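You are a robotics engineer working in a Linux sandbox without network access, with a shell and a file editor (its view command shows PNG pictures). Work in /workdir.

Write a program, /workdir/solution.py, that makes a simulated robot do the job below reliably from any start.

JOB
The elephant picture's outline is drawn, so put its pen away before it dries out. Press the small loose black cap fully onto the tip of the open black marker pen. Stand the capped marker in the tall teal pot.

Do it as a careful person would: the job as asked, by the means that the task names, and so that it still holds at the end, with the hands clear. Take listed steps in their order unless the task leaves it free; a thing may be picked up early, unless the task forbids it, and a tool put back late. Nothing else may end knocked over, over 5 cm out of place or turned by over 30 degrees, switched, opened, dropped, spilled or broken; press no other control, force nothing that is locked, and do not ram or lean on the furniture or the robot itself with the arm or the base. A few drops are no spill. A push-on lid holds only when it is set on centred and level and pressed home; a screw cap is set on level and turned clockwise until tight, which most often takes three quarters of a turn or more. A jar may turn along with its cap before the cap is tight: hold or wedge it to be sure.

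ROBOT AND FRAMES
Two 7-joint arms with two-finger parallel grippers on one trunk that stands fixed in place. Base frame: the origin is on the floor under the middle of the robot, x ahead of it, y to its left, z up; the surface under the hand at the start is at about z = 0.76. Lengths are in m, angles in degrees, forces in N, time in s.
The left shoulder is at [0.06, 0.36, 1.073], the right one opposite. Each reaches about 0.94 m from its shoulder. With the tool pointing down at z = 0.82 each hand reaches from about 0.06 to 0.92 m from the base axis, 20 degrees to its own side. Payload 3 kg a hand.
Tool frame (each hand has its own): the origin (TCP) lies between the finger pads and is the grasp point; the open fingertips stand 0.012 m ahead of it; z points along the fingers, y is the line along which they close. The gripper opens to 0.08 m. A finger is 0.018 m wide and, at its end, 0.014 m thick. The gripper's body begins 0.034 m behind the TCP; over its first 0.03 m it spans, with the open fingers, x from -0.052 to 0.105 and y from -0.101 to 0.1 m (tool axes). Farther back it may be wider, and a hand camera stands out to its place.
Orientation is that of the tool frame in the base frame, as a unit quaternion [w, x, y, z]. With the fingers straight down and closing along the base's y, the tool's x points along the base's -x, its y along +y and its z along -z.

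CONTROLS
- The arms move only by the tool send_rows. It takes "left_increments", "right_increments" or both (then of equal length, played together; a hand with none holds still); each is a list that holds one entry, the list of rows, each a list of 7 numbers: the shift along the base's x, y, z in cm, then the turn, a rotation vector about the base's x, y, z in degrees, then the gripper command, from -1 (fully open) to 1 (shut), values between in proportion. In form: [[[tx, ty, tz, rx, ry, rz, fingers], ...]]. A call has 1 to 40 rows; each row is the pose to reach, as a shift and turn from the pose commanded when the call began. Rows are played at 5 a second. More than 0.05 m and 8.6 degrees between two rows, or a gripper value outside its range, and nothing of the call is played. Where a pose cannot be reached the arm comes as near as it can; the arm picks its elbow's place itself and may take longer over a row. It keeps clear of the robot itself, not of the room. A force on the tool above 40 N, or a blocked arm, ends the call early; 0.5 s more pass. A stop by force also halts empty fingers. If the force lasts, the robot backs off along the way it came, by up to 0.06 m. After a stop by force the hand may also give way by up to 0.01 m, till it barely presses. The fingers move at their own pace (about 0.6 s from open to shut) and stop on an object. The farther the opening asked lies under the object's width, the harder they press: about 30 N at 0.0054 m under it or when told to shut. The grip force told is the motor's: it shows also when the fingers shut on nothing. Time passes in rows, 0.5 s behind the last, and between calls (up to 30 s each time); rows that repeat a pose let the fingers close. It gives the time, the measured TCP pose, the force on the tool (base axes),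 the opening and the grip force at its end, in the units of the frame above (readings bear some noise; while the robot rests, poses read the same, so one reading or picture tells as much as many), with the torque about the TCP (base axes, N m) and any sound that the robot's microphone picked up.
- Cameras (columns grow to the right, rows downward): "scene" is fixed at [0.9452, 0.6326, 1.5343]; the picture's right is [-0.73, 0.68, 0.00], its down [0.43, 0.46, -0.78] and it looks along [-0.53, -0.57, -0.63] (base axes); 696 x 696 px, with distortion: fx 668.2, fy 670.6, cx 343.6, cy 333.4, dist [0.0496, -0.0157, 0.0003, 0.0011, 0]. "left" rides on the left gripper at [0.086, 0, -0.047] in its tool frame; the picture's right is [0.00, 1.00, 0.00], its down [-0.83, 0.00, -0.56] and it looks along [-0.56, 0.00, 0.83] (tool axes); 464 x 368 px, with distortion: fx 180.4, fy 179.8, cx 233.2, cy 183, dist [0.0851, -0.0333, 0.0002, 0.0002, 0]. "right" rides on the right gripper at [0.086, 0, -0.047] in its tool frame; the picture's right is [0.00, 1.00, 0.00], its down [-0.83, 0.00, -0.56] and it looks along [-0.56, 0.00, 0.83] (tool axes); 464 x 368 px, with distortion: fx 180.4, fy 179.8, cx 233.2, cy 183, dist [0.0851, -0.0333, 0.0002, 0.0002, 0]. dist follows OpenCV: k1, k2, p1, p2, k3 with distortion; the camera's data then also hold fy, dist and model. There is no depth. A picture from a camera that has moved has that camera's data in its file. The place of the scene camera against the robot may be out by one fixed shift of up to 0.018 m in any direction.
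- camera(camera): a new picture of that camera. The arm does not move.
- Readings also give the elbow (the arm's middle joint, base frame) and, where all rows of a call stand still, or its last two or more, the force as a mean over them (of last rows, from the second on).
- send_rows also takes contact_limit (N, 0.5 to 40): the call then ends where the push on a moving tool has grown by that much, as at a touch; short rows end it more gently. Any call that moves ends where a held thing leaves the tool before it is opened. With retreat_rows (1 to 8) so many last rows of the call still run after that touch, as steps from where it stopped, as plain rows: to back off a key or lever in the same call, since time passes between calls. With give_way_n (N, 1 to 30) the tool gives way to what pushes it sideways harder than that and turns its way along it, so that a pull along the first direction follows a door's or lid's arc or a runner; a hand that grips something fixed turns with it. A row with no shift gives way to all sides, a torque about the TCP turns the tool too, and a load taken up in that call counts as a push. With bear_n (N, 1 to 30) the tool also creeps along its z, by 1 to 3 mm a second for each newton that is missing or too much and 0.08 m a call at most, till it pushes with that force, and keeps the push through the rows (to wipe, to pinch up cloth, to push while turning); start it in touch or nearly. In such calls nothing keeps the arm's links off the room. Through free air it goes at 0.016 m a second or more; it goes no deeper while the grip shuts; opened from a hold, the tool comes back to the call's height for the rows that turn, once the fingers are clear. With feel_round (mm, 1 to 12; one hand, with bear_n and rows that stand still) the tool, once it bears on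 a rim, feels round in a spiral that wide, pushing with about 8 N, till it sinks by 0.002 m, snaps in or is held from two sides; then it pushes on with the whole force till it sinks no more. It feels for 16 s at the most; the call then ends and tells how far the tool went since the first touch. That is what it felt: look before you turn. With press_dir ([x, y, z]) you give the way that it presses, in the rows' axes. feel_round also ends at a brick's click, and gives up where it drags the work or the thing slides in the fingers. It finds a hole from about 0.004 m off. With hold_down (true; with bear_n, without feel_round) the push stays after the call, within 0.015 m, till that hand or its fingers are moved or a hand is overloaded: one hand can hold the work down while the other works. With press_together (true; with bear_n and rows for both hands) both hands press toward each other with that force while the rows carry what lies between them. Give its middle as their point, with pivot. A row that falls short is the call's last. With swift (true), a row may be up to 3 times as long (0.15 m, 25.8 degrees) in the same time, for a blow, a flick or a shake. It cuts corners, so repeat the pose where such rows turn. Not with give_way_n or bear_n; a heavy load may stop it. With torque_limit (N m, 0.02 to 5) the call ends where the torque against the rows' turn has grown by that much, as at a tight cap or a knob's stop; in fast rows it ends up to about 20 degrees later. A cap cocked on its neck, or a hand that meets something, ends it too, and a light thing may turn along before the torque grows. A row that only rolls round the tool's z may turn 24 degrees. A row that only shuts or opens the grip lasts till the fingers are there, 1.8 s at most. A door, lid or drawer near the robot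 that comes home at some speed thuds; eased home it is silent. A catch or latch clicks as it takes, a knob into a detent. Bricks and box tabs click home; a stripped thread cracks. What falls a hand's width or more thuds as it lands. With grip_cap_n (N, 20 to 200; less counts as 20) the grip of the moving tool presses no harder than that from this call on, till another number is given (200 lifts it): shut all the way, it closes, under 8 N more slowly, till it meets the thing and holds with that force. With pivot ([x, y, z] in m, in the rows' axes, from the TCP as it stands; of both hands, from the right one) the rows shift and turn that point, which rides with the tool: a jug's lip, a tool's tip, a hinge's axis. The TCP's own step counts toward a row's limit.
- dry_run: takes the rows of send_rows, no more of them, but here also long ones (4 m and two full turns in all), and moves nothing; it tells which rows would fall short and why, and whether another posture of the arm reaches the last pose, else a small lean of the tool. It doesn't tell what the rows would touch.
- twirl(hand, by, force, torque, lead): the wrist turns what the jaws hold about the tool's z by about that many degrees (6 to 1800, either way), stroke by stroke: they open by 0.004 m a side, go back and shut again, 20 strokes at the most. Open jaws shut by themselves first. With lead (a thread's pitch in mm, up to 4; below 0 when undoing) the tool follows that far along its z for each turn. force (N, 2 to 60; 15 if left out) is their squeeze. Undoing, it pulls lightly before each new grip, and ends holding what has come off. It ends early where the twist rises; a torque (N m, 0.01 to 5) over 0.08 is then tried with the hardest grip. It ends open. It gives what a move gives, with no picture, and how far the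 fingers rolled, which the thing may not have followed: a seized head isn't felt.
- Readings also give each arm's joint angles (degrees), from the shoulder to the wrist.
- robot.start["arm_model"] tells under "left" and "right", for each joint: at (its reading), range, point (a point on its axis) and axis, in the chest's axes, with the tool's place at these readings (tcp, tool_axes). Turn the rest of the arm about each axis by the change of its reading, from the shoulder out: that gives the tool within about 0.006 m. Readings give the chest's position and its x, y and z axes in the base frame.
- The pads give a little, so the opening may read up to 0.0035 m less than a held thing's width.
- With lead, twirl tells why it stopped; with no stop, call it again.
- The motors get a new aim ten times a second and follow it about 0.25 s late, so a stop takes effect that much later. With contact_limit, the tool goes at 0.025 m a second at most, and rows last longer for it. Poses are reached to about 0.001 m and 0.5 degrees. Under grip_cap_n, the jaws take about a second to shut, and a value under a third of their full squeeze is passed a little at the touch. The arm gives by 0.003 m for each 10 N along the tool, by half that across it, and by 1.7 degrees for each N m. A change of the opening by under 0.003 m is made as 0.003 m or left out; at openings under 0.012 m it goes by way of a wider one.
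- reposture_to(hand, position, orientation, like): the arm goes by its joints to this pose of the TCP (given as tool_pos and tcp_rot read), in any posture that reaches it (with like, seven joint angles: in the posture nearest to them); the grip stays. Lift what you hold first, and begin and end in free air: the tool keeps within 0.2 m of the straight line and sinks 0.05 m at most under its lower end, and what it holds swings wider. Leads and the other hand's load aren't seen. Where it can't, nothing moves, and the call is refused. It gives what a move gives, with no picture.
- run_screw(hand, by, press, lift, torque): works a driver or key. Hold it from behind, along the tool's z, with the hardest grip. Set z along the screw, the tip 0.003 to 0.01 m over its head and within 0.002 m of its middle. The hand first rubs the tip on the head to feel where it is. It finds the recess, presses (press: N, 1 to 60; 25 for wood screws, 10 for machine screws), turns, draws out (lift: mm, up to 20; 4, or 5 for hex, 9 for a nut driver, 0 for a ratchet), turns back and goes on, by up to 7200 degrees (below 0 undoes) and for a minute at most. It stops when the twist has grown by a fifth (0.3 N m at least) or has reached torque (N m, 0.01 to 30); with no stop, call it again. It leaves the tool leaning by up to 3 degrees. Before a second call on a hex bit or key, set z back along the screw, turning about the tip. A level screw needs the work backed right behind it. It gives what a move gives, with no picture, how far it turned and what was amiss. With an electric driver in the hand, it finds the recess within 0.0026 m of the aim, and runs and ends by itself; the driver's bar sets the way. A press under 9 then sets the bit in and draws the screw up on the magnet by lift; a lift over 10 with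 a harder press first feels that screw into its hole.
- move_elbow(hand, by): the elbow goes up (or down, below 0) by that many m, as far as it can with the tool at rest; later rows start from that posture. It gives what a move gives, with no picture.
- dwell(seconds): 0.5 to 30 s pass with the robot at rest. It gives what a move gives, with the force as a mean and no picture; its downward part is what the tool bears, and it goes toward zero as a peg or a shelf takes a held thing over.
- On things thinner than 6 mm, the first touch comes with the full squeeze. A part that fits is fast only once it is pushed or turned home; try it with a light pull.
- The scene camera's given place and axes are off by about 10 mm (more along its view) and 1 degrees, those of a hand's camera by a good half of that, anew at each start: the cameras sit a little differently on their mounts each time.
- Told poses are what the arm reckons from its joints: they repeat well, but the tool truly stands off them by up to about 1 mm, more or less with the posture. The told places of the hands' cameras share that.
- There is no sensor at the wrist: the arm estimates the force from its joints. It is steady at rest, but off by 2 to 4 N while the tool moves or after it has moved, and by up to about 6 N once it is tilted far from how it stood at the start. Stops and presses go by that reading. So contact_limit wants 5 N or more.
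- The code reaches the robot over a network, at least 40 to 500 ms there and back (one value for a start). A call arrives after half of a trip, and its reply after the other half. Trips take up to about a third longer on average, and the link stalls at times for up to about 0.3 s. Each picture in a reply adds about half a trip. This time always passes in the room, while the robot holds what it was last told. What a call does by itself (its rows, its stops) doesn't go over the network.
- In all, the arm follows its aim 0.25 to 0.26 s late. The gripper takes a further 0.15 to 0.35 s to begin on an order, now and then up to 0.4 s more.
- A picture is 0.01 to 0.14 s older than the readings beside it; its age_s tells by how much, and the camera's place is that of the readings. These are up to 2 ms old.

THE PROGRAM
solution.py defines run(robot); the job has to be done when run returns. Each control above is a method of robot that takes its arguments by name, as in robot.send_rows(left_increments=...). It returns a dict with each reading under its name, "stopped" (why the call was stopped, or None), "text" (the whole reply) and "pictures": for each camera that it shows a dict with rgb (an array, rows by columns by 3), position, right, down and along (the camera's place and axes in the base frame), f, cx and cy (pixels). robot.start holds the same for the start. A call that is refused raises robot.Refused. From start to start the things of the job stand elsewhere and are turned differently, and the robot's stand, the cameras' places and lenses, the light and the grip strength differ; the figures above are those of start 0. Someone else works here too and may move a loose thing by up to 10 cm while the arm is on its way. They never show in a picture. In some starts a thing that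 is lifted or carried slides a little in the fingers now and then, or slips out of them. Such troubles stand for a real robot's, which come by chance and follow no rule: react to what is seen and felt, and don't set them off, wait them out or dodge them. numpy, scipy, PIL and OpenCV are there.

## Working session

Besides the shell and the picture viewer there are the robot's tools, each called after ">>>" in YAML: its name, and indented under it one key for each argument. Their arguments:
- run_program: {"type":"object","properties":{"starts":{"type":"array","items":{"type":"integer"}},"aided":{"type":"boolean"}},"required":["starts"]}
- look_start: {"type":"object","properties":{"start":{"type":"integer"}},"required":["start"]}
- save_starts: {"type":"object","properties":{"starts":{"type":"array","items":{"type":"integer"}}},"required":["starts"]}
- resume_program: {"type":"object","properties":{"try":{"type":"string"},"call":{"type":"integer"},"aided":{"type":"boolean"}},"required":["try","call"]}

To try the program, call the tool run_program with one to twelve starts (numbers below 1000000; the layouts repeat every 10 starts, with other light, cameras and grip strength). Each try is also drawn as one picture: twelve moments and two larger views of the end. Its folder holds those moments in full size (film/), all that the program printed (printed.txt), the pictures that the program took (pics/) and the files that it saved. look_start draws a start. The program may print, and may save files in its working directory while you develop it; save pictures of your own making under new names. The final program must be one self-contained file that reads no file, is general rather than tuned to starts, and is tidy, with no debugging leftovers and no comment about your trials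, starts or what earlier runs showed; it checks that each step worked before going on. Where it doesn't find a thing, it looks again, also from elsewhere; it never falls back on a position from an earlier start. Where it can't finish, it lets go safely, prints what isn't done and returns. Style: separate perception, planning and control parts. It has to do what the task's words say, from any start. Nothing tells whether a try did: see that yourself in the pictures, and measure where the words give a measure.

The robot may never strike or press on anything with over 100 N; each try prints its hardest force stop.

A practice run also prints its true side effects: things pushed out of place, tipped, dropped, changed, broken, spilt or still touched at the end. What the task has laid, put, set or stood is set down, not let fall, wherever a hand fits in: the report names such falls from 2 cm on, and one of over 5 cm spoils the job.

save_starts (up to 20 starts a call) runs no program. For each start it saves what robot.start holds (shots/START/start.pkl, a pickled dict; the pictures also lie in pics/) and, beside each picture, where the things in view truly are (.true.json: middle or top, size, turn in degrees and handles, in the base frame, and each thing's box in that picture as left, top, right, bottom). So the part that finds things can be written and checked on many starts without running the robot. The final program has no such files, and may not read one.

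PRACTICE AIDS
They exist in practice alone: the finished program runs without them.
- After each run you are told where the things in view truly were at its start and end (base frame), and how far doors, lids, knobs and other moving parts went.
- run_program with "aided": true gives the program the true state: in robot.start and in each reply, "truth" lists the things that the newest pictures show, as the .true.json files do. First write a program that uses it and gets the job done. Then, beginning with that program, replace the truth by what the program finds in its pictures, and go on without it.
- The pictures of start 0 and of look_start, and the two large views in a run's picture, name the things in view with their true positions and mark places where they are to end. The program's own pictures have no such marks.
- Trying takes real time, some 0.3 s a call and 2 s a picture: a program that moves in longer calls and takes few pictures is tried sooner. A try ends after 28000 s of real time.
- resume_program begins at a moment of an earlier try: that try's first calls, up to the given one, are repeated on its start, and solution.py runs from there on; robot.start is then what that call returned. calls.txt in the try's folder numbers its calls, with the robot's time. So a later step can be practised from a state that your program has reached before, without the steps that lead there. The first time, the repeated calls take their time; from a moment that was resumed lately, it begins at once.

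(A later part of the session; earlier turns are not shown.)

>>> resume_program:
  try: "020_start125"
  call: 72
  aided: true

```text
start 125: the program ran to its end; ended at 140 s after 7 calls; force stops 0; side effects: black marker is still touched; black marker/cap is still touched; picture: runs/023_start125/film.png
truly, at the start (base frame, m): marker pen middle [0.743, -0.08, 0.765], turned 75.0 degrees; brush pot middle [0.495, 0.188, 0.81], turned 116.0 degrees; blank board middle [0.68, 0.36, 0.762], turned -97.0 degrees; stick-on mirror middle [0.632, 0.118, 0.762], turned -90.0 degrees; stick-on mirror middle [0.659, 0.124, 0.762], turned -90.0 degrees; backing card middle [0.65, 0.1, 0.76], turned -78.0 degrees; stick-on mirror middle [0.641, 0.075, 0.762], turned -90.0 degrees; stick-on mirror middle [0.668, 0.081, 0.762], turned -90.0 degrees; marker cap middle [0.642, 0.484, 0.766], turned 85.0 degrees; blue marker pen middle [0.695, 0.48, 0.766], turned 85.0 degrees; marker cap middle [0.632, 0.51, 0.766], turned 92.0 degrees; red marker pen middle [0.685, 0.512, 0.766], turned 92.0 degrees; flower picture middle [0.825, 0.145, 0.762], turned -84.0 degrees; marker cap middle [0.57, -0.039, 0.781], turned -90.0 degrees; flat paintbrush middle [0.668, -0.304, 0.767], turned 45.0 degrees
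truly, at the end (base frame, m): marker pen middle [0.635, -0.196, 0.909], turned 32.0 degrees; brush pot middle [0.495, 0.188, 0.81], turned 116.0 degrees; marker cap middle [0.615, -0.174, 0.952], turned -115.0 degrees; elephant picture middle [0.731, -0.221, 0.762], turned -107.0 degrees; flat paintbrush middle [0.668, -0.304, 0.767], turned 45.0 degrees; paint jar lid middle [0.772, -0.177, 0.77], turned -90.0 degrees; paint jar middle [0.757, -0.127, 0.779], turned -118.0 degrees; tape roll middle [0.63, -0.387, 0.763], turned 96.0 degrees; pencil middle [0.734, -0.392, 0.763], turned -14.0 degrees; paint jar lid middle [0.879, -0.186, 0.795], turned -104.0 degrees; paint jar middle [0.879, -0.186, 0.779], turned -104.0 degrees; paint jar lid middle [0.888, -0.248, 0.795], turned -67.0 degrees; paint jar middle [0.888, -0.248, 0.779], turned -67.0 degrees; paint jar lid middle [0.897, -0.124, 0.795], turned -91.0 degrees; mixing cup middle [0.75, -0.445, 0.776], turned -90.0 degrees; paint jar lid middle [0.897, -0.31, 0.795], turned -80.0 degrees
start [('marker pen', [0.631, -0.192, 0.905], 43, [0.0, -0.0, 64.0]), ('brush pot', [0.495, 0.188, 0.81], 0, [169.0, -331.0, -120.0]), ('marker cap', [0.606, -0.166, 0.943], 42, [0.0, -0.0, 11.0])]
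0.0104 [0.6462, -0.2079, 0.8954] [0.2, 1.3, -0.8]
   [0.5997, -0.1602, 0.9502] 0.0232 [-3.3, 1.7, 0.2] [-0.33, 0.19, -0.05] 
open [('marker pen', [0.632, -0.194, 0.906], 41, [-1.0, 3.0, 64.0]), ('brush pot', [0.495, 0.188, 0.81], 0, [170.0, -329.0, -120.0]), ('marker cap', [0.609, -0.168, 0.946], 40, [1.0, 6.0, 11.0])]
[0.647, -0.2089, 0.8961] [2.0, 1.3, 1.1] 0.0096
   [0.5994, -0.1597, 0.9488] 0.0394 [-5.0, 2.8, -0.1] [-0.3, 0.33, -0.07] 
open [('marker pen', [0.634, -0.195, 0.908], 37, [-0.0, 8.0, 64.0]), ('brush pot', [0.495, 0.188, 0.81], 0, [170.0, -329.0, -117.0]), ('marker cap', [0.612, -0.171, 0.95], 37, [1.0, 13.0, 11.0])]
[0.6476, -0.2094, 0.897] [3.7, -0.4, 2.4] 0.0096
   [0.5978, -0.1576, 0.9456] 0.0589 [-5.9, 3.1, -0.4] [-0.35, 0.43, -0.12] 
open [('marker pen', [0.635, -0.196, 0.909], 34, [0.0, 15.0, 63.0]), ('brush pot', [0.495, 0.188, 0.81], 0, [169.0, -327.0, -114.0]), ('marker cap', [0.615, -0.174, 0.952], 34, [1.0, 22.0, 11.0])]
[0.6477, -0.2096, 0.8971] [4.1, -1.4, 2.2] 0.0096
```

>>> resume_program:
  try: "020_start125"
  call: 56
  aided: true

```text
start 125: the program ran to its end; ended at 107 s after 7 calls; force stops 0; side effects: black marker is still touched; black marker/cap is still touched; picture: runs/024_start125/film.png
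truly, at the start (base frame, m): marker pen middle [0.743, -0.08, 0.765], turned 75.0 degrees; brush pot middle [0.495, 0.188, 0.81], turned 116.0 degrees; blank board middle [0.68, 0.36, 0.762], turned -97.0 degrees; stick-on mirror middle [0.632, 0.118, 0.762], turned -90.0 degrees; stick-on mirror middle [0.659, 0.124, 0.762], turned -90.0 degrees; backing card middle [0.65, 0.1, 0.76], turned -78.0 degrees; stick-on mirror middle [0.641, 0.075, 0.762], turned -90.0 degrees; stick-on mirror middle [0.668, 0.081, 0.762], turned -90.0 degrees; marker cap middle [0.642, 0.484, 0.766], turned 85.0 degrees; blue marker pen middle [0.695, 0.48, 0.766], turned 85.0 degrees; marker cap middle [0.632, 0.51, 0.766], turned 92.0 degrees; red marker pen middle [0.685, 0.512, 0.766], turned 92.0 degrees; flower picture middle [0.825, 0.145, 0.762], turned -84.0 degrees; marker cap middle [0.57, -0.039, 0.781], turned -90.0 degrees; flat paintbrush middle [0.668, -0.304, 0.767], turned 45.0 degrees
truly, at the end (base frame, m): marker pen middle [0.517, -0.35, 0.911], turned 90.0 degrees; brush pot middle [0.495, 0.188, 0.81], turned 116.0 degrees; marker cap middle [0.591, -0.05, 0.869], turned -95.0 degrees; stick-on mirror middle [0.641, 0.075, 0.762], turned -90.0 degrees; tape roll middle [0.63, -0.387, 0.763], turned 96.0 degrees; stick-on mirror middle [0.668, 0.081, 0.762], turned -90.0 degrees; backing card middle [0.65, 0.1, 0.76], turned -78.0 degrees; flat paintbrush middle [0.668, -0.304, 0.767], turned 45.0 degrees; stick-on mirror middle [0.632, 0.118, 0.762], turned -90.0 degrees; stick-on mirror middle [0.659, 0.124, 0.762], turned -90.0 degrees; eraser middle [0.62, -0.5, 0.766], turned -65.0 degrees; paint jar middle [0.757, -0.127, 0.779], turned -118.0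 degrees; pencil middle [0.734, -0.392, 0.763], turned -14.0 degrees; paint jar lid middle [0.772, -0.177, 0.77], turned -90.0 degrees; elephant picture middle [0.731, -0.221, 0.762], turned -107.0 degrees; mixing cup middle [0.75, -0.445, 0.776], turned -90.0 degrees
start [('marker pen', [0.517, -0.35, 0.911], 90, [-296.0, 110.0, -33.0]), ('brush pot', [0.495, 0.188, 0.81], 0, [159.0, -177.0, 70.0]), ('marker cap', [0.57, -0.038, 0.869], 6, [1.0, 1.0, 10.0])]
0.0104 [0.5402, -0.3501, 0.9199] [0.0, 0.1, -1.2]
   [0.5693, -0.0386, 0.8793] 0.0244 [-1.0, -0.4, -1.4] [-0.28, -0.17, 0.04] 
open [('marker pen', [0.517, -0.35, 0.911], 90, [-296.0, 110.0, -33.0]), ('brush pot', [0.495, 0.188, 0.81], 0, [159.0, -177.0, 70.0]), ('marker cap', [0.575, -0.041, 0.869], 6, [1.0, 6.0, 10.0])]
[0.54, -0.3501, 0.92] [-0.3, 0.1, -0.7] 0.0096
   [0.5693, -0.0386, 0.8793] 0.0406 [-1.1, -0.4, -1.4] [-0.28, -0.18, 0.04] 
open [('marker pen', [0.517, -0.35, 0.911], 90, [-296.0, 110.0, -33.0]), ('brush pot', [0.495, 0.188, 0.81], 0, [159.0, -177.0, 70.0]), ('marker cap', [0.582, -0.045, 0.869], 6, [1.0, 14.0, 10.0])]
[0.54, -0.3501, 0.92] [-0.1, 0.1, -0.7] 0.0096
   [0.5693, -0.0386, 0.8793] 0.0606 [-1.1, -0.4, -1.3] [-0.28, -0.17, 0.03] 
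open [('marker pen', [0.517, -0.35, 0.911], 90, [-296.0, 110.0, -33.0]), ('brush pot', [0.495, 0.188, 0.81], 0, [159.0, -177.0, 70.0]), ('marker cap', [0.591, -0.05, 0.869], 5, [1.0, 24.0, 10.0])]
[0.54, -0.3501, 0.92] [-0.2, 0.1, -0.9] 0.0096
```

```bash
cd /workdir && cat runs/020_start125/dev.txt | cut -c1-220 | head -70
```

```text
/workdir/runs/020_start125
[0.0] > survey
   pot 0.59 [496. 190.]
   pot 0.73 [492. 188.]
   pot 0.26 [ 778. -102.]
   pot 0.81 [468. 202.]
[1.9] < survey (([0.5, 0.2, 0.9]), {'pen': ([[741.1, -77.7, 764.6], [680.3, 503.8, 765.1]]), 'cap': ([[ 569.3,-38.1,781. ], [ 694. , -612.8,765.4], [ 726.8,510.3,765.2], [ 470. ,176.1,765.3], [ 520. ,185.9,765.3]]), 'cap
[1.9] > inspect pen [741.1 -77.7 764.6]
   pot 0.0 [642.  40.]
[17.6] < inspect pen [744.8 -79.6 765.2] ax [-55.3  14.9   0.1]
[17.6] > hover
[22.3] < hover ('right', 'pen [744.5 -79.7 765.1] ax [-55.3  14.9   0.1]', 'yaw', 165)
[22.3] > pick right
   call 29.5 ['right'] dict_keys(['contact_limit']) stopped in row 7 (right hand): the force on the tool changed by as much as was asked; the  [] [array([740.7, -78.2, 772.8])]
[34.1] < pick [('pen [-4.3 -0.   8.8] ax [57.3 -0.  -0. ]', 0.0096)]
   call 42.3 ['right'] dict_keys(['contact_limit']) stopped in row 7 (right hand): the force on the tool changed by as much as was asked; the  [] [array([676.4,  -2.4, 774.4])]
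[46.0] > inspect pen [680.    0.  764.8]
   pot 0.05 [618.  60.]
[50.9] < inspect pen [680.5   0.1 765. ] ax [-49.5 -28.8   0.2]
[50.9] > hover
[55.5] < hover ('right', 'pen [679.6  -0.9 765.3] ax [-49.4 -29.1   0.2]', 'yaw', -149)
[55.5] > pick right
   call 62.6 ['right'] dict_keys(['contact_limit']) stopped in row 7 (right hand): the force on the tool changed by as much as was asked; the  [] [array([698.4,  10.4, 772.7])]
[67.2] < pick [('pen [22.1 -0.   8.6] ax [57.3  0.  -0.1]', 0.0096)]
[67.2] > inspect cap [569.3 -38.1 781. ]
   pot 0.03 [524.  48.]
   pot 0.02 [522.  74.]
[83.8] < inspect cap [569.4 -40.1 779.8] ax [  0.1   0.1 -57.3]
[83.8] > hover
[89.9] < hover ('left', 'cap [570.  -39.2 781. ] ax [ -0.   -0.  -57.3]', 'yaw', 60)
[89.9] > pick left
[99.3] < pick [('cap [-0.3  0.   8.5] ax [-0.2 -0.  57.3]', 0.0104), ('pen [22.1 -0.   8.6] ax [57.3  0.  -0.1]', 0.0096)]
[99.3] > meet
[105.4] > gauge
   fit_held pen [22.1 -0.   8.6] ax [57.3  0.  -0.1] -> pen [21.4  0.2 11.9] ax [57.3 -0.8  1.6] 0.75
   fit_held cap [-0.3  0.   8.5] ax [-0.2 -0.  57.3] -> cap [ 0.7 -1.4 11.3] ax [ 0.1 -1.1 57.3] 1.0
[111.5] < gauge ['cap [ 0.7 -1.4 11.3] ax [ 0.1 -1.1 57.3]', 'pen [21.4  0.2 11.9] ax [57.3 -0.8  1.6]']
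[111.5] > slide_on
   call 116.1 ['left'] dict_keys(['contact_limit']) stopped in row 12 (left hand): the force on the tool changed by as much as was asked; the  [] [array([ 590.7, -153. ,  965.7])]
   call 124.9 ['left'] dict_keys(['bear_n', 'feel_round', 'press_dir']) stopped in row 10 (left hand): it sank and bears again, or is held from two sides; the com [] [array([ 599.2, -160.5,  952.1])]
[124.9] < slide_on None depth 32.6 F 3.8 -0.9 grip 21.0 21.2
[124.9] > press
   push 6.2 -3.4
   push 8.5 -5.3
   push 10.3 -6.9
   push 11.3 -8.2
   call 129.8 ['left'] dict_keys([])  ['heard: snap'] [array([ 601.6, -164. ,  949.4])]
[129.8] < press None depth 33.8 F 11.3 -8.2 grip 21.1 21.5
[129.8] > relax
[131.2] < relax None depth 33.9 F 2.9 -0.1 grip 20.8 21.1
[131.2] > pass_on
[136.1] > stand_in_pot
[136.1] > measure_marker
   fit_held capped marker [ 0.8 -2.4 64.2] ax [ -0.1   1.1 -57.3] -> capped marker [ 4.8 -1.5 52.1] ax [ -1.7   1.6 -57.2] 0.97
[144.6] < measure_marker capped marker [ 5.2 -1.9 64.1] ax [ -1.7   1.6 -57.2]
[144.6] > locate_pot
   pot 0.86 [494. 188.]
[148.0] < locate_pot [494. 188. 860.]
   pot 0.89 [494. 190.]
   pot 0.85 [494. 190.]
   call 159.2 ['left'] dict_keys(['contact_limit']) stopped in row 14 (left hand): the force on the tool changed by as much as was asked; the  [] [array([496. , 186.6, 895.7])]
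[164.3] > check_marker
   pot 0.82 [496. 202.]
   pot 0.79 [488. 220.]
   in_pot 2 False
   pot 0.8 [488. 222.]
   in_pot 3 False
   pot 0.9 [500. 220.]
   in_pot 4 True
[176.3] < check_marker True
```

```bash
cd /workdir && cat dev/common.py; ls runs/024_start125/pics runs/020_start125/pics | head -80; cat src/c_rod.py
```

```text
import sys,pickle,importlib,numpy as np,cv2,glob,time
sys.path.insert(0,'/workdir')
def build(parts=None):
    src=''.join(open(f).read() for f in sorted(glob.glob('/workdir/src/[a-y]_*.py')))
    import types
    m=types.ModuleType('S'); sys.modules['S']=m; exec(compile(src,'S','exec'),m.__dict__); return m
S=build()
from scipy.spatial.transform import Rotation as Rot
np.set_printoptions(precision=2,suppress=True,linewidth=200)
def toolpose(r,h):
    q=r[h+'_tcp_rot']; return S.Pose(np.array(r[h+'_tool_pos']),Rot.from_quat([*q[1:],q[0]]).as_matrix())
def load005(s,ncal=None):
    L=pickle.load(open(f'/workdir/runs/005_start{s}/log.pkl','rb')); st=pickle.load(open(f'/workdir/shots/{s}/start.pkl','rb'))
    cams={}
    for h in S.HANDS:
        c=cams[h]=S.HandCamera(st['pictures'][h],toolpose(st,h))
        V=[c.view(st['pictures'][h],st[h+'_opening'])]+[c.view(e['pic'],e['read'][h+'_opening']) for e in L if e['cam']==h and e['tag'] in (ncal or('survey','penhover','caphover'))]
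        c.q=c.calibrate(V); c.first=V[0]
    for e in L:
        h=e['cam']; e['view']=cams[h].view(e['pic'],e['read'][h+'_opening']) if h!='scene' else S.View(e['pic'],S.told_pose(e['pic']))
    return L,cams,st
def trod(e,name,shape=None):
    c=[t for t in e['truth'] or [] if t['name']==name and (name!='marker cap' or t['centre'][1]<0.3 or t['centre'][2]>0.8) and (name!='marker pen' or t['centre'][1]<0.3 or t['centre'][2]>0.8)]
    return c[0] if c else None
SH={'pen':S.PEN,'cap':S.CAP,'capped marker':S.MARKER}
def loadrun(name):
    L=pickle.load(open(f'/workdir/runs/{name}/log.pkl','rb'))
    for i,e in enumerate(L):
        e['i']=i
        if e['kind']=='pic': e['view']=S.View(e['pic'],S.Pose(*e['camera']),e['tool'] and S.Pose(*e['tool']),e['opening'])
    return L
def tr(e,name): return [(t['centre'],t['yaw'],t['tilt']) for t in e['truth'] or [] if t['name']==name and not (name=='marker cap' and t['tilt']==90 and any(u['name'].endswith(' marker pen') and abs(np.linalg.norm(np.array(u['centre'])-t['centre'])-0.053)<0.003 for u in e['truth']))]
def sheet(ims,cols,out='/tmp/m.png',labels=None):
    ims=[np.ascontiguousarray(i) for i in ims]
    for k,i in enumerate(ims):
        if labels: cv2.putText(i,str(labels[k]),(3,14),0,0.5,(255,0,0),1)
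    while len(ims)%cols: ims.append(ims[0]*0)
    cv2.imwrite(out,np.vstack([np.hstack(ims[i:i+cols]) for i in range(0,len(ims),cols)])[...,::-1])
def strip(e,T,half=100,w=14,step=0.25):
    v=e['view']; ac=S.unit(np.cross(T.axis,T.centre-v.camera.p))
    s=np.arange(-half,half,step)*1e-3; o=np.arange(-w,w,step)*1e-3
    px=v.project(T.point(s)[None]+o[:,None,None]*ac).astype(np.float32)
    return cv2.remap(e['pic']['rgb'],px[...,0],px[...,1],cv2.INTER_CUBIC)
def loadds():
    D=pickle.load(open('/workdir/dev/ds.pkl','rb'))
    for e in D: e['view']=S.View(e['pic'],S.Pose(*e['camera']),S.Pose(*e['tool']),e['opening'])
    return D
def truerod(e,shape):
    t=e['T'].get('marker pen' if shape is S.PEN else 'marker cap')
    if not t or t[0][2]>0.79: return None
    return S.Rod(shape,np.array(t[0]),S.heading(t[1]+90) if t[2]>45 else -S.UP)
runs/020_start125/pics:
000_left.json
000_left.png
000_right.json
000_right.png
000_scene.json
000_scene.png
002_left.json
002_left.png
003_right.json
003_right.png
004_scene.json
004_scene.png
009_right.json
009_right.png
013_right.json
013_right.png
016_right.json
016_right.png
034_right.json
034_right.png
038_right.json
038_right.png
042_right.json
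042_right.png
054_left.json
054_left.png
059_left.json
059_left.png
063_left.json
063_left.png
066_left.json
066_left.png
078_left.json
078_left.png
079_right.json
079_right.png
100_left.json
100_left.png
103_left.json
103_left.png
105_left.json
105_left.png
107_left.json
107_left.png
114_left.json
114_left.png
117_left.json
117_left.png
119_left.json
119_left.png
121_left.json
121_left.png

runs/024_start125/pics:
073_left.json
073_left.png
076_left.json
076_left.png
078_left.json
078_left.png
080_left.json
080_left.png
def outline_points(eye, shape, centre, axis, stations):
    """A rod's silhouette as seen from eye: points, outward directions and directions along it.

    First come the two flanks at the stations, then five points on the rear and on the front.
    Centres and axes may be given in rows, for many poses at once.
    """
    centre, axis = centre[..., None, :], axis[..., None, :]

    def dot(a, b):
        return (a * b).sum(axis=-1, keepdims=True)

    to_eye = eye - centre - axis * dot(eye - centre, axis)
    toward = unit(to_eye)
    across = np.cross(axis, toward)
    radii = shape.radius(stations)[:, None]
    sine = np.minimum(radii / np.maximum(dot(to_eye, toward), 1e-6), 0.9)
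    parts = []
    for side in (-1, 1):
        outward = side * across * np.sqrt(1 - sine ** 2) + toward * sine
        parts.append((centre + stations[:, None] * axis + radii * outward, outward, axis + 0 * outward))
    arc = np.radians([-50, -25, 0, 25, 50])[:, None]
    for end, station in ((-1, shape.stations[0]), (1, shape.stations[-1])):
        middle = centre + station * axis
        far = np.where(end * dot(eye - middle, axis) > 0, -toward, toward)
        rim = middle + shape.radius(station) * (np.cos(arc) * far + np.sin(arc) * across)
        parts.append((rim, end * axis + 0 * rim, np.cos(arc) * across - np.sin(arc) * far))
    return [np.concatenate(part, axis=-2) for part in zip(*parts)]


def outline_stations(shape, span):
    """Stations within a span, close together near the ends."""
    first, last = shape.stations[0], shape.stations[-1]
    near_end = np.array([1, 1.7, 2.4]) * MM
    stations = np.r_[first + 0.6 * MM + near_end, np.arange(first + 5 * MM, last - 4 * MM, 2 * MM),
                     last - near_end]
    return stations[(stations >= span[0]) & (stations <= span[1])]


class Outline:
    """The edges that one view shows of a rod, looked for near the given pose."""

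    def __init__(self, view, rod, bulges, reach, span):
        shape = rod.shape
        self.view, self.stations = view, outline_stations(shape, span)
        on_clip = (self.stations > shape.clip[0]) & (self.stations < shape.clip[1])
        self.on_clip = np.r_[np.kron(np.eye(2), on_clip[:, None]), np.zeros((10, 2))]
        points, outward, along = self._points(rod, bulges)
        pixels = view.project(points)
        self.normals = image_normals(pixels, view.project(points + MM * along),
                                     view.project(points + MM * outward))
        width = 2 * max(shape.radii) / float(view.pixel_size(rod.centre))
        self.edges, height = view.edges(pixels, self.normals, min(reach, 0.6 * width + 1))
        ends = [span[0] <= shape.stations[i] <= span[1] for i in (0, -1)]
        wanted = np.r_[np.ones(2 * len(self.stations), bool), np.repeat(ends, 5)]
        self.seen = wanted & view.shows(points, margin=3)
        self.found = self.seen & (height > 8)

    def _points(self, rod, bulges):
        points, outward, along = outline_points(self.view.camera.p, rod.shape, rod.centre,
                                                rod.axis, self.stations)
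        return points + (self.on_clip @ bulges)[:, None] * outward, outward, along

    def misfit(self, rod, bulges):
        pixels = self.view.project(self._points(rod, bulges)[0])
        return ((pixels - self.edges) * self.normals).sum(axis=1)


def clip_line(views, rod, widenings):
    """The line across the rod on which a clip explains how much wider each view shows it."""
    lines = heading(np.arange(0, 180, 5)) @ frame(rod.axis, TOOL_X + 0.1 * TOOL_Y + UP).T
    across = np.array([unit(np.cross(rod.axis, rod.centre - view.camera.p)) for view in views])
    expected = np.maximum(6.9 * abs(lines @ across.T) - 4.1, 0)
    weights = np.exp(-((expected - widenings / MM) ** 2).sum(axis=1) / 0.5) + 1e-12
    return np.linalg.eigh((lines.T * weights) @ lines)[1][:, -1]


def fit_rod(views, guess, prior, reaches=(5, 3, 2), span=(-1, 1)):
    """Fit a rod's pose to its edges.  prior(rod) gives further residuals, in deviations.

    Returns the rod and, for each view, the share of its outline that lies on an edge.
    """
    tilts = frame(guess.axis, np.eye(3)[np.argmin(abs(guess.axis))])[:, :2]
    has_clip = guess.shape is not PEN

    def unpack(x):
        rod = Rod(guess.shape, guess.centre + x[:3] * MM, unit(guess.axis + tilts @ np.radians(x[3:5])))
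        return rod, x[5:].reshape(-1, 2) * MM if has_clip else np.zeros((len(views), 2))

    def residuals(x):
        rod, bulges = unpack(x)
        errors = [soften(o.misfit(rod, b), 0.15 * reach + 0.3)[o.found]
                  for o, b in zip(outlines, bulges)]
        return np.concatenate(errors + [prior(rod), x[:5] / 30, x[5:] / 5])

    count = 2 * len(views) * has_clip
    x = np.r_[np.zeros(5), np.full(count, 0.5)]
    bounds = (np.r_[np.full(5, -np.inf), np.zeros(count)],
              np.r_[np.full(5, np.inf), np.full(count, CLIP_HEIGHT / MM)])
    for reach in reaches:
        rod, bulges = unpack(x)
        outlines = [Outline(view, rod, b, reach, span) for view, b in zip(views, bulges)]
        x = least_squares(residuals, x, bounds=bounds, max_nfev=20, ftol=1e-4).x
    rod, bulges = unpack(x)
    if has_clip:
        rod.clip = clip_line(views, rod, bulges.sum(axis=1))
    return rod, [np.sum(o.found & (abs(o.misfit(rod, b)) < 1.3)) / max(o.seen.sum(), 12)
                 for o, b in zip(outlines, bulges)]


def edge_scores(view, shape, centres, axes, span=(-1, 1)):
    """For each pose, the mean step from dark to light across the rod's outline."""
    stations = outline_stations(shape, span)[::2]
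    points, outward, _ = outline_points(view.camera.p, shape, centres, axes, stations)
    pixels = view.project(points)
    normals = view.project(points + MM * outward) - pixels
    normals = unit(normals) * np.maximum(np.linalg.norm(normals, axis=-1, keepdims=True), 1.3)
    step = sample(view.log_light, pixels + normals) - sample(view.log_light, pixels - normals)
    ends = [span[0] <= shape.stations[i] <= span[1] for i in (0, -1)]
    weights = np.r_[np.ones(2 * len(stations)), np.repeat(ends, 5)]
    return (np.clip(step, -0.2, 0.7) * view.shows(points)) @ weights / weights.sum()


def settle_on_table(view, rod):
    """The pose near a rod's at which its outline follows the view's edges best."""
    along = unit(at_height(rod.centre - view.camera.p, 0)) if rod.upright else rod.axis
    across = np.cross(UP, along)
    for scale in (1.0, 0.4):
        turns = [0] if rod.upright else range(-3, 4)
        grid = np.array(list(product(range(-4, 5), range(-4, 5), turns))) * scale
        centres = rod.centre + (2.5 * grid[:, :1] * along + 1.2 * grid[:, 1:2] * across) * MM
        axes = unit(rod.axis + grid[:, 2:] * across * 1.2 * MM / rod.shape.front)
        best = np.argmax(edge_scores(view, rod.shape, centres, axes))
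        rod = Rod(rod.shape, centres[best], axes[best])
    return rod


def mouth_lead(view, cap):
    """Above 0 if the cap's front is its mouth, going by whether the end in view is a dark hole."""
    to_eye = view.camera.p - cap.centre
    facing = np.sign(cap.axis @ to_eye)
    place = Pose(cap.centre, frame(facing * cap.axis, to_eye))
    disc = np.array([(x, y, 0) for x, y in product(range(-3, 4), repeat=2) if np.hypot(x, y) < 3.2])
    face = min(np.percentile(view.read(view.light, place.apply(disc * MM + z * TOOL_Z)), 25)
               for z in CAP.front + np.array([-MM, 0, MM]))
    wall = (max(CAP.radii) * heading(np.arange(-40, 41, 10))[:, None]
            + np.outer(np.arange(10, 18) * MM, TOOL_Z))
    body = np.percentile(view.read(view.light, place.apply(wall)), 30)
    return float(facing * np.log(0.56 * (body + 3) / (face + 3)))


def front_lead(view, rod):
    """How much more the rod's front looks like the front than its rear does; 0 if undecided.

    A pen's front is darker, having no label; without its cap it is also the narrower end.
    """
    if rod.shape is CAP:
        return mouth_lead(view, rod)
    across = unit(np.cross(rod.axis, rod.centre - view.camera.p))
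    ends = (rod, rod.reversed())
    offsets = np.arange(-8, 8.1, 0.5)[:, None, None] * MM * across

    def darkness(end, stations):
        points = end.point(stations) + offsets
        level = view.read(view.light, points)
        outside = 0.5 * (level[:3].mean(axis=0) + level[-3:].mean(axis=0))
        return np.clip(1 - level / outside, 0, 1) if view.shows(points[16]).all() else None

    tips = [darkness(end, rod.shape.stations[-1] - np.array([2, 3, 4, 5]) * MM) for end in ends]
    necks = [darkness(end, np.linspace(*rod.shape.plain, 8)) for end in ends]
    if any(part is None for part in tips + necks):
        return 0.0
    widths = [tip.sum() / max(tip.max(axis=0).mean(), 0.05) + 1 for tip in tips]
    fills = [neck[10:23].mean() + 0.02 for neck in necks]
    narrower = np.log(widths[1] / widths[0])
    return float(np.log(fills[0] / fills[1]) * 0.5 + (narrower if rod.shape is PEN else -narrower))


def resting_height(shape, upright):
    return TABLE + (-shape.stations[0] if upright else max(shape.radii))


def on_table(rod):
    """Prior for a rod that lies or stands on the table, or on something flat on it."""
    rise = (rod.centre[2] - resting_height(rod.shape, rod.upright)) / (1.5 * MM)
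    lean = rod.axis[:2] if rod.upright else [rod.axis[2], 0.0]
    return np.r_[rise, np.degrees(lean) / 0.5]


def rod_scores(view, shape, centres, axes):
    """How well the view bears out a dark rod at each of the poses, from 0 to 1."""
    first, last = shape.stations[0], shape.stations[-1]
    stations = np.linspace(first + 5 * MM, last - 4 * MM, 5 if shape is CAP else 14)
    plain = (stations >= shape.plain[0]) & (stations <= shape.plain[1])
    sight = unit(centres - view.camera.p)
    across = unit(np.cross(axes, sight))[:, None]
    middles = centres[:, None] + stations[:, None] * axes[:, None]
    radii = shape.radius(stations)[:, None]
    blur = 1.5 * view.pixel_size(centres)[:, None, None] + (3 if shape is CAP else 1.5) * MM
    seen = view.shows(middles)

    def darker(dark, light, full=0.5):
        return np.clip((light - dark) / full, 0, 1)

    core = np.stack([view.read(view.log_light, middles + k * radii * across)
                     for k in (-0.75, -0.45, 0, 0.45, 0.75)])
    darkest, both_sides = core.min(axis=0), np.maximum(core[:2].min(axis=0), core[3:].min(axis=0))
    dark = np.where(plain, np.minimum(both_sides, darkest + 0.4), darkest)
    beside = [view.read(view.log_light, middles + k * (radii + blur) * across) for k in (-1, 1)]
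    full = np.where(plain, 0.55, 0.4)
    flanks = seen * 0.5 * (darker(dark, np.minimum(*beside), full)
                           + darker(dark, np.mean(beside, axis=0), full))
    score = flanks.sum(axis=1) / np.maximum(seen.sum(axis=1), 0.8 * len(stations))
    score *= np.sqrt(flanks[:, plain].mean(axis=1))

    tone = np.median(dark[:, plain], axis=1)
    lengthwise = unit(axes - sight * (sight * axes).sum(axis=1, keepdims=True))
    slant = abs((sight * axes).sum(axis=1, keepdims=True))
    ends = []
    for sign, station in ((-1, first), (1, shape.front)):
        past = slant * shape.radius(station) + blur[:, 0] + MM
        point = centres + station * axes + sign * past * lengthwise
        ends.append(np.where(view.shows(point), darker(tone, view.read(view.log_light, point)), 0.6))
    score *= 0.3 + 0.7 * np.minimum(*ends)

    coloured = seen & (view.read(view.paint, middles) > 0.4)
    score *= np.where(coloured.sum(axis=1) > 1, 0.3, 1.0)
    if shape is not CAP:
        label = darker(tone[:, None], core[1:4].max(axis=0))[:, ~plain].mean(axis=1)
        score *= 0.65 + 0.35 * np.minimum(2 * label, 1)
    return score


def likeness(view, rod):
    """How well a fitted rod agrees with the view in outline, colour and size, from 0 to 1."""
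    shape, pixel = rod.shape, float(view.pixel_size(rod.centre))
    first, last = shape.stations[0], shape.stations[-1]
    sight = unit(rod.centre - view.camera.p)
    across = unit(np.cross(rod.axis, sight))

    def band(layer, stations, offsets):
        sideways = np.multiply.outer(np.array(offsets) * MM, across)
        return view.read(layer, rod.point(stations) + sideways[:, None])

    def darkness(stations):
        core = band(view.log_light, stations, np.linspace(-2.5, 2.5, 5)).mean(axis=0)
        beside = band(view.log_light, stations, [-8 - pixel / MM, 8 + pixel / MM]).min(axis=0)
        return np.mean((beside - core) * view.shows(rod.point(stations)))

    body, plain = np.arange(first + 4 * MM, last - 3 * MM, 2 * MM), np.linspace(*shape.plain, 16)
    colour = np.sort(band(view.paint, body, [-2.5, 0, 2.5]).max(axis=0))[-5]
    mottle = np.ptp(np.median(band(view.log_light, plain, np.linspace(-3, 3, 5)), axis=0))
    slant = abs(sight @ rod.axis)
    past = (max(shape.radii) * slant + pixel + np.array([2, 4, 6]) * MM) / np.sqrt(1.01 - slant ** 2)
    overhang = max(darkness(first - past), darkness(last + past)) / max(darkness(plain), 0.2)

    outline = Outline(view, rod, np.zeros(2), 2 + 3 * MM / pixel, (body[0], body[-1]))
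    flanks = slice(0, 2 * len(outline.stations))
    narrower = outline.misfit(rod, np.zeros(2))[flanks].reshape(2, -1).sum(axis=0) * pixel / MM
    both = outline.found[flanks].reshape(2, -1).all(axis=0)
    narrower = np.percentile(narrower[both], 30) if both.sum() > 3 else np.inf

    shifts = np.array([a * across + b * rod.axis
                       for a, b in product(range(-2, 3), (-5, -2.5, 0, 2.5, 5))]) * MM
    return float(rod_scores(view, shape, rod.centre + shifts, rod.axis + 0 * shifts).max()
                 * np.interp(colour, [0.25, 0.5], [1, 0.1])
                 * np.interp(overhang, [0.35, 0.8], [1, 0.1])
                 * np.interp(narrower, [1.2, 2.8], [1, 0.3])
                 * np.interp(mottle * (shape is not PEN), [0.45, 0.8], [1, 0.3]))


def level_grid(near, radius, step, height):
    steps = np.arange(-radius, radius, step)
    x, y = np.meshgrid(near[0] + steps, near[1] + steps, indexing="ij")
    return np.stack([x, y, np.full_like(x, height)], axis=-1)


def dark_spots(view, near, radius, height):
    """Points at this height at which the view shows something dark and narrow."""
    points = level_grid(near, radius, 2.5 * MM, height)
    level = view.read(view.log_light, points)
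    darkness = cv2.morphologyEx(level, cv2.MORPH_BLACKHAT, np.ones((15, 15)))
    hollow = level <= cv2.blur(level, (5, 5))
    sharp = (view.pixel_size(points) < 2.8 * MM) & (unit(points - view.camera.p)[..., 2] < -0.45)
    return points[(darkness > 0.35) & hollow & sharp & view.shows(points)]


def guess_rods(view, shape, near, radius):
    """Rough poses on the table around a point at which the view may show a shape."""
    postures = {PEN: [heading(np.arange(0, 360, 3))],
                MARKER: [heading(np.arange(0, 360, 3)), UP[None]],
                CAP: [heading(np.arange(0, 180, 10)), -UP[None]]}
    for ways in postures[shape]:
        height = resting_height(shape, abs(ways[0, 2]) > 0.5) + np.mean(shape.plain) * ways[0, 2]
        spots = dark_spots(view, near, radius, height)
        spots, axes = np.repeat(spots, len(ways), axis=0), np.tile(ways, (len(spots), 1))
        centres = spots - np.mean(shape.plain) * axes
        ends = [view.read(view.log_light, centres + station * axes) for station in shape.plain]
        keep = np.maximum(*ends) < view.read(view.log_light, spots) + 0.6
        centres, axes = centres[keep], axes[keep]
        scores = np.concatenate([[]] + [rod_scores(view, shape, centres[i:i + 8000], axes[i:i + 8000])
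                                        for i in range(0, len(centres), 8000)])
        scores[abs((unit(centres - view.camera.p) * axes).sum(axis=1)) > 0.95] = 0
        for _ in range(5):
            if not scores.size or scores.max() < 0.3:
                break
            best = np.argmax(scores)
            yield Rod(shape, centres[best], axes[best])
            offsets = centres - centres[best]
            along = np.clip(offsets @ axes[best], -shape.front, shape.front)
            scores[np.linalg.norm(offsets - np.outer(along, axes[best]), axis=1) < 15 * MM] = 0


def fit_on_table(view, guess):
    """The rod near a guess in one view, the right way round, as (share of outline seen, rod)."""
    ways = [settle_on_table(view, guess)]
    if guess.shape is not CAP and not guess.upright:
        ways.append(settle_on_table(view, ways[0].reversed()))
    fits = [fit_rod([view], way, on_table, (3, 2)) for way in ways]
    trust = 3.0 if guess.shape is MARKER else 0.3       # in the outline, against front_lead
    rod, (share,) = max(fits, key=lambda fit: front_lead(view, fit[0]) + trust * fit[1][0])
    if rod.shape is CAP and mouth_lead(view, rod) < 0:
        rod = rod.reversed()
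    return share, rod


def find_rods(view, shape, near, radius):
    """What looks like the shape on the table around a point, as (quality, rod), best first."""
    fits = [fit_on_table(view, guess) for guess in guess_rods(view, shape, near, radius)]
    found = [(share * likeness(view, rod), rod) for share, rod in fits]
    return sorted((item for item in found if item[0] > 0.3), key=lambda item: -item[0])


def ranked_places(views, shape):
    """The distinct places at which the shape may be, those that most views agree on first."""
    found = [item for view in views for item in find_rods(view, shape, *WHOLE_TABLE)]

    def support(rod):
        return sum(quality ** 2 for quality, fellow in found
                   if length(fellow.middle - rod.middle) < 12 * MM and fellow.upright == rod.upright)

    places = []
    for rod in sorted((rod for _, rod in found), key=support, reverse=True):
        if all(length(rod.centre - better) > 0.05 for better in places):
            places.append(rod.centre)
    return places


def confirm_rod(views, found):
    """Of the rods found in the last of these close views, the one that is surely there, or None.

    One view cannot tell how a cap lies or how far off a standing thing is: two have to agree.
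    """
    confirmed = []
    for quality, rod in found:
        whole = views[-1].shows(rod.ends).all()
        if rod.shape is not CAP and not rod.upright:
            confirmed.append((quality * whole, rod))
            continue
        for pair in product(views[:-1], views[-1:]):
            agreed, shares = fit_rod(pair, rod, on_table)
            qualities = [share * likeness(view, agreed) for view, share in zip(pair, shares)]
            if whole and np.all(abs(on_table(agreed)) < 4):
                confirmed.append((np.sqrt(np.prod(qualities)), agreed))
    quality, rod = max(confirmed, key=lambda item: item[0], default=(0, None))
    return rod if quality > 0.5 else None


def fit_held(views, tool, hold, span):
    """Measure how a rod lies between the fingers, starting from how it was thought to lie.

    Returns the rod in the tool's frame and the least share of its outline that a view bore out.
    """
    into_tool, grip = tool.inverse(), -hold.centre @ hold.axis

    def between_pads(rod):
        held = rod.moved(into_tool)
        moved = held.point(grip) - hold.point(grip)
        slide = moved @ hold.axis
        return np.r_[(moved - slide * hold.axis) / (2 * MM), slide / (6 * MM),
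                     np.degrees(held.axis[1]) / 2]

    best, best_shares = hold, [0.0]
    for slide, pivot in product((0, 7 * MM, -7 * MM), (0, 7, -7, 15, -15)):
        slid = Rod(hold.shape, hold.point(slide), hold.axis)
        guess = slid.moved(tool * Pose(np.zeros(3), turn([0, pivot, 0])))
        rod, shares = fit_rod(views, guess, between_pads, (12, 6, 3, 2), span)
        if sum(shares) > sum(best_shares):
            best, best_shares = rod.moved(into_tool), shares
        if min(best_shares) > 0.7:
            break
    return best, min(best_shares)


def stands_in_pot(views, pot):
    """Whether two of the views agree on a marker that rises from the pot's floor over its rim."""
    floor, span = TABLE + 4 * MM, (20 * MM, 1)
    feet = level_grid(pot, 0.028, 7 * MM, floor).reshape(-1, 3)
    feet = feet[np.linalg.norm((feet - pot)[:, :2], axis=1) < 0.03]
    rims = np.concatenate([pot + heading(np.arange(0, 360, 3)) * (POT_RADIUS - inset * MM)
                           for inset in (6, 9)])
    axes = unit(rims - feet[:, None]).reshape(-1, 3)
    centres = np.repeat(feet, len(rims), axis=0) - MARKER.stations[0] * axes
    scores = []
    for view in views:
        end_on = abs((unit(centres - view.camera.p) * axes).sum(axis=1)) > 0.95
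        scores.append(edge_scores(view, MARKER, centres, axes, span) * ~end_on)
    best = np.argmax([2, 1] @ np.sort(scores, axis=0)[-2:])
    rod, shares = fit_rod(views, Rod(MARKER, centres[best], axes[best]),
                          lambda rod: (rod.ends[0, 2:] - floor) / (3 * MM), span=span)
    at_rim = rod.point((POT_RIM - rod.centre[2]) / rod.axis[2])
    return sorted(shares)[-2] > 0.62 and distance_to_pot(at_rim, pot) < POT_RADIUS - 2 * MM


POT_SCORE = 0.42


def find_pot(view, near, radius):
    """The middle of the pot's rim, a thin teal ring, as (score, point)."""
    step, border = 2 * MM, 25
    points = level_grid(near, radius + border * step, step, POT_RIM)
    teal = view.read(view.teal, points)
    seen = view.shows(points) & (view.pixel_size(points) < 2.8 * MM)
    size = len(points) - 2 * border

    def around(layer, angle, distance):
        i, j = border + np.rint(heading(angle)[:2] * distance / step).astype(int)
        return layer[i:i + size, j:j + size]

    ring, inner, outer = cv2.dilate(teal, np.ones((2, 2)), anchor=(0, 0)), 0, 0
    for angle in range(0, 360, 10):
        rim, shown = around(ring, angle, POT_RADIUS), around(seen, angle, POT_RADIUS)
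        inner = inner + shown * np.clip((rim - around(teal, angle, 0.75 * POT_RADIUS)) / 0.12, -1, 1)
        outer = outer + shown * np.clip((rim - around(teal, angle, 1.3 * POT_RADIUS)) / 0.25, 0, 1)
    scores = cv2.blur(np.maximum(inner, 0) * outer / 36 ** 2, (2, 2))
    i, j = np.unravel_index(np.argmax(scores), scores.shape)
    return float(scores[i, j]), points[i + border, j + border]


def clutter(views, patches, *rods):
    """For each patch of table points, how much of it shows edges of other things than the rods.

    The newest view that shows a patch counts; a patch that none shows is taken as full.
    """
    result = np.full(len(patches), np.nan)
    for view in reversed(views):
        todo = np.flatnonzero(np.isnan(result))
        points = patches[todo]
        seen = view.shows(points) & (view.pixel_size(points) < 2.2 * MM)
        busy = np.clip((view.contrast - 0.25) / 0.5, 0, 1)
        for rod in rods:
            ends = np.clip(view.project(rod.ends), -2000, 2000).astype(int).tolist()
            width = (2 * max(rod.shape.radii) + 4 * MM) / view.pixel_size(rod.centre) + 9
            cv2.line(busy, *map(tuple, ends), 0, int(width))
        shown = seen.mean(axis=1) > 0.9
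        result[todo[shown]] = (view.read(busy, points) * seen).mean(axis=1)[shown]
    return np.nan_to_num(result, nan=1.0)
```

```bash
cd /workdir && python3 - <<'E'
import cv2,numpy as np
fs=['runs/020_start125/pics/066_left.png']+['runs/024_start125/pics/%03d_left.png'%i for i in (73,76,80)]+['runs/020_start125/pics/078_left.png','runs/020_start125/pics/100_left.png']
ims=[cv2.resize(cv2.imread(f)[60:260,133:333],None,fx=2.5,fy=2.5,interpolation=cv2.INTER_CUBIC) for f in fs]
cv2.imwrite('/tmp/m.png',np.vstack([np.hstack(ims[:3]),np.hstack(ims[3:])]))
E
```

```text
(no output)
```

View /tmp/m.png

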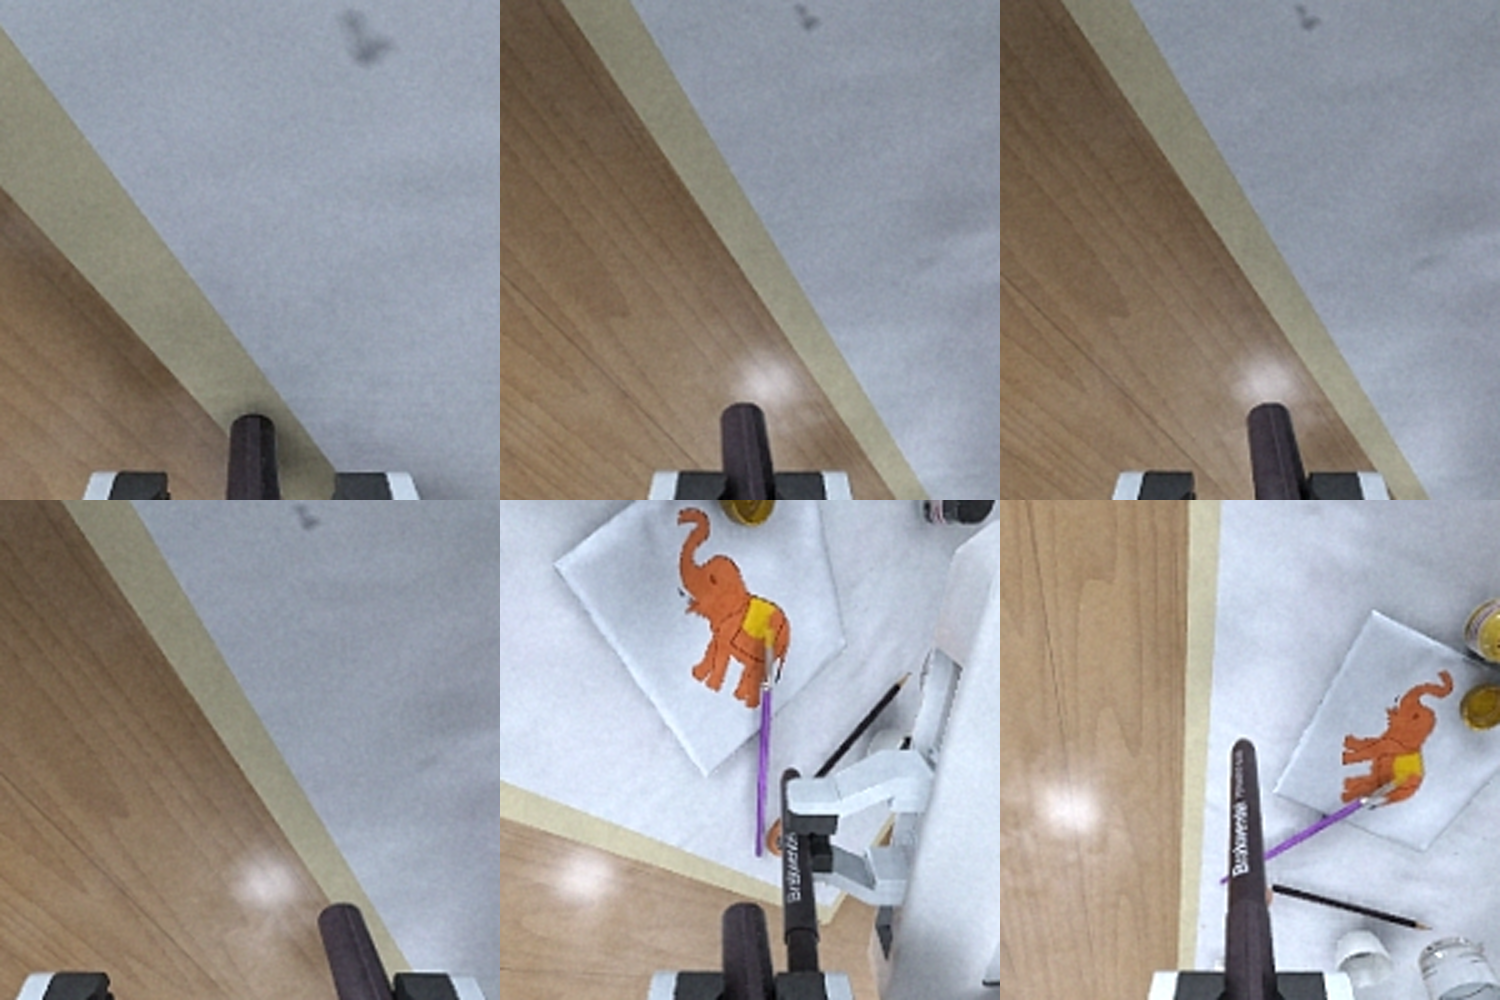

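```bash
cd /workdir && python3 - <<'E'
import cv2,numpy as np
fs=['runs/020_start125/pics/066_left.png']+['runs/024_start125/pics/%03d_left.png'%i for i in (73,76,78,80)]+['runs/020_start125/pics/063_left.png']
def g(f):
    im=cv2.imread(f)[205:335,178:308].astype(np.float32)/255
    return cv2.resize((im**0.55*255).astype(np.uint8),None,fx=4,fy=4,interpolation=cv2.INTER_CUBIC)
ims=[g(f) for f in fs]
cv2.imwrite('/tmp/m.png',np.vstack([np.hstack(ims[:3]),np.hstack(ims[3:])]))
E
grep -h "< pick" runs/02[0]_*/dev.txt runs/01[0-9]_*/dev.txt | grep -o "('cap[^)]*)" | awk '{print $NF, $(NF-1)}' | sort | uniq -c | sort -k2 | head -80
```

```text
      2 0.0092) -0.2]',
      1 0.0092) -0.5]',
      1 0.0092) 0.1]',
      1 0.0092) 0.5]',
      1 0.0092) 14.5]',
      1 0.0094) 0.2]',
      1 0.0104) 57.3]',
      1 0.0105) -0.2]',
      1 0.0105) 0.2]',
      1 0.0106) -0.1]',
      1 0.0107) -0.1]',
      1 0.0107) 0.2]',
      1 0.0107) ]',
      1 0.0109) 57.3]',
      3 0.011) 57.3]',
      6 0.0111) 57.3]',
      5 0.0112) 57.3]',
      8 0.0113) 57.3]',
      5 0.0114) 57.3]',
      5 0.0115) 57.3]',
      1 0.0116) 0.1]',
      3 0.0116) 57.3]',
      1 0.0117) -0.1]',
      2 0.0118) -0.1]',
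      1 0.0118) -0.2]',
      2 0.0118) 0.2]',
      2 0.0119) ]',
      1 0.012) -0.1]',
      1 0.012) -0.3]',
      3 0.012) ]',
      2 0.0121) -0.1]',
      1 0.0121) ]',
      1 0.0122) -0.2]',
      1 0.0122) 0.6]',
      2 0.0122) ]',
      1 0.0124) -0.1]',
      1 0.0125) 0.3]',
      1 0.0126) 0.1]',
      1 0.0127) -0.1]',
      2 0.0127) 0.1]',
      1 0.0128) -0.1]',
      1 0.0141) 57.3]',
```

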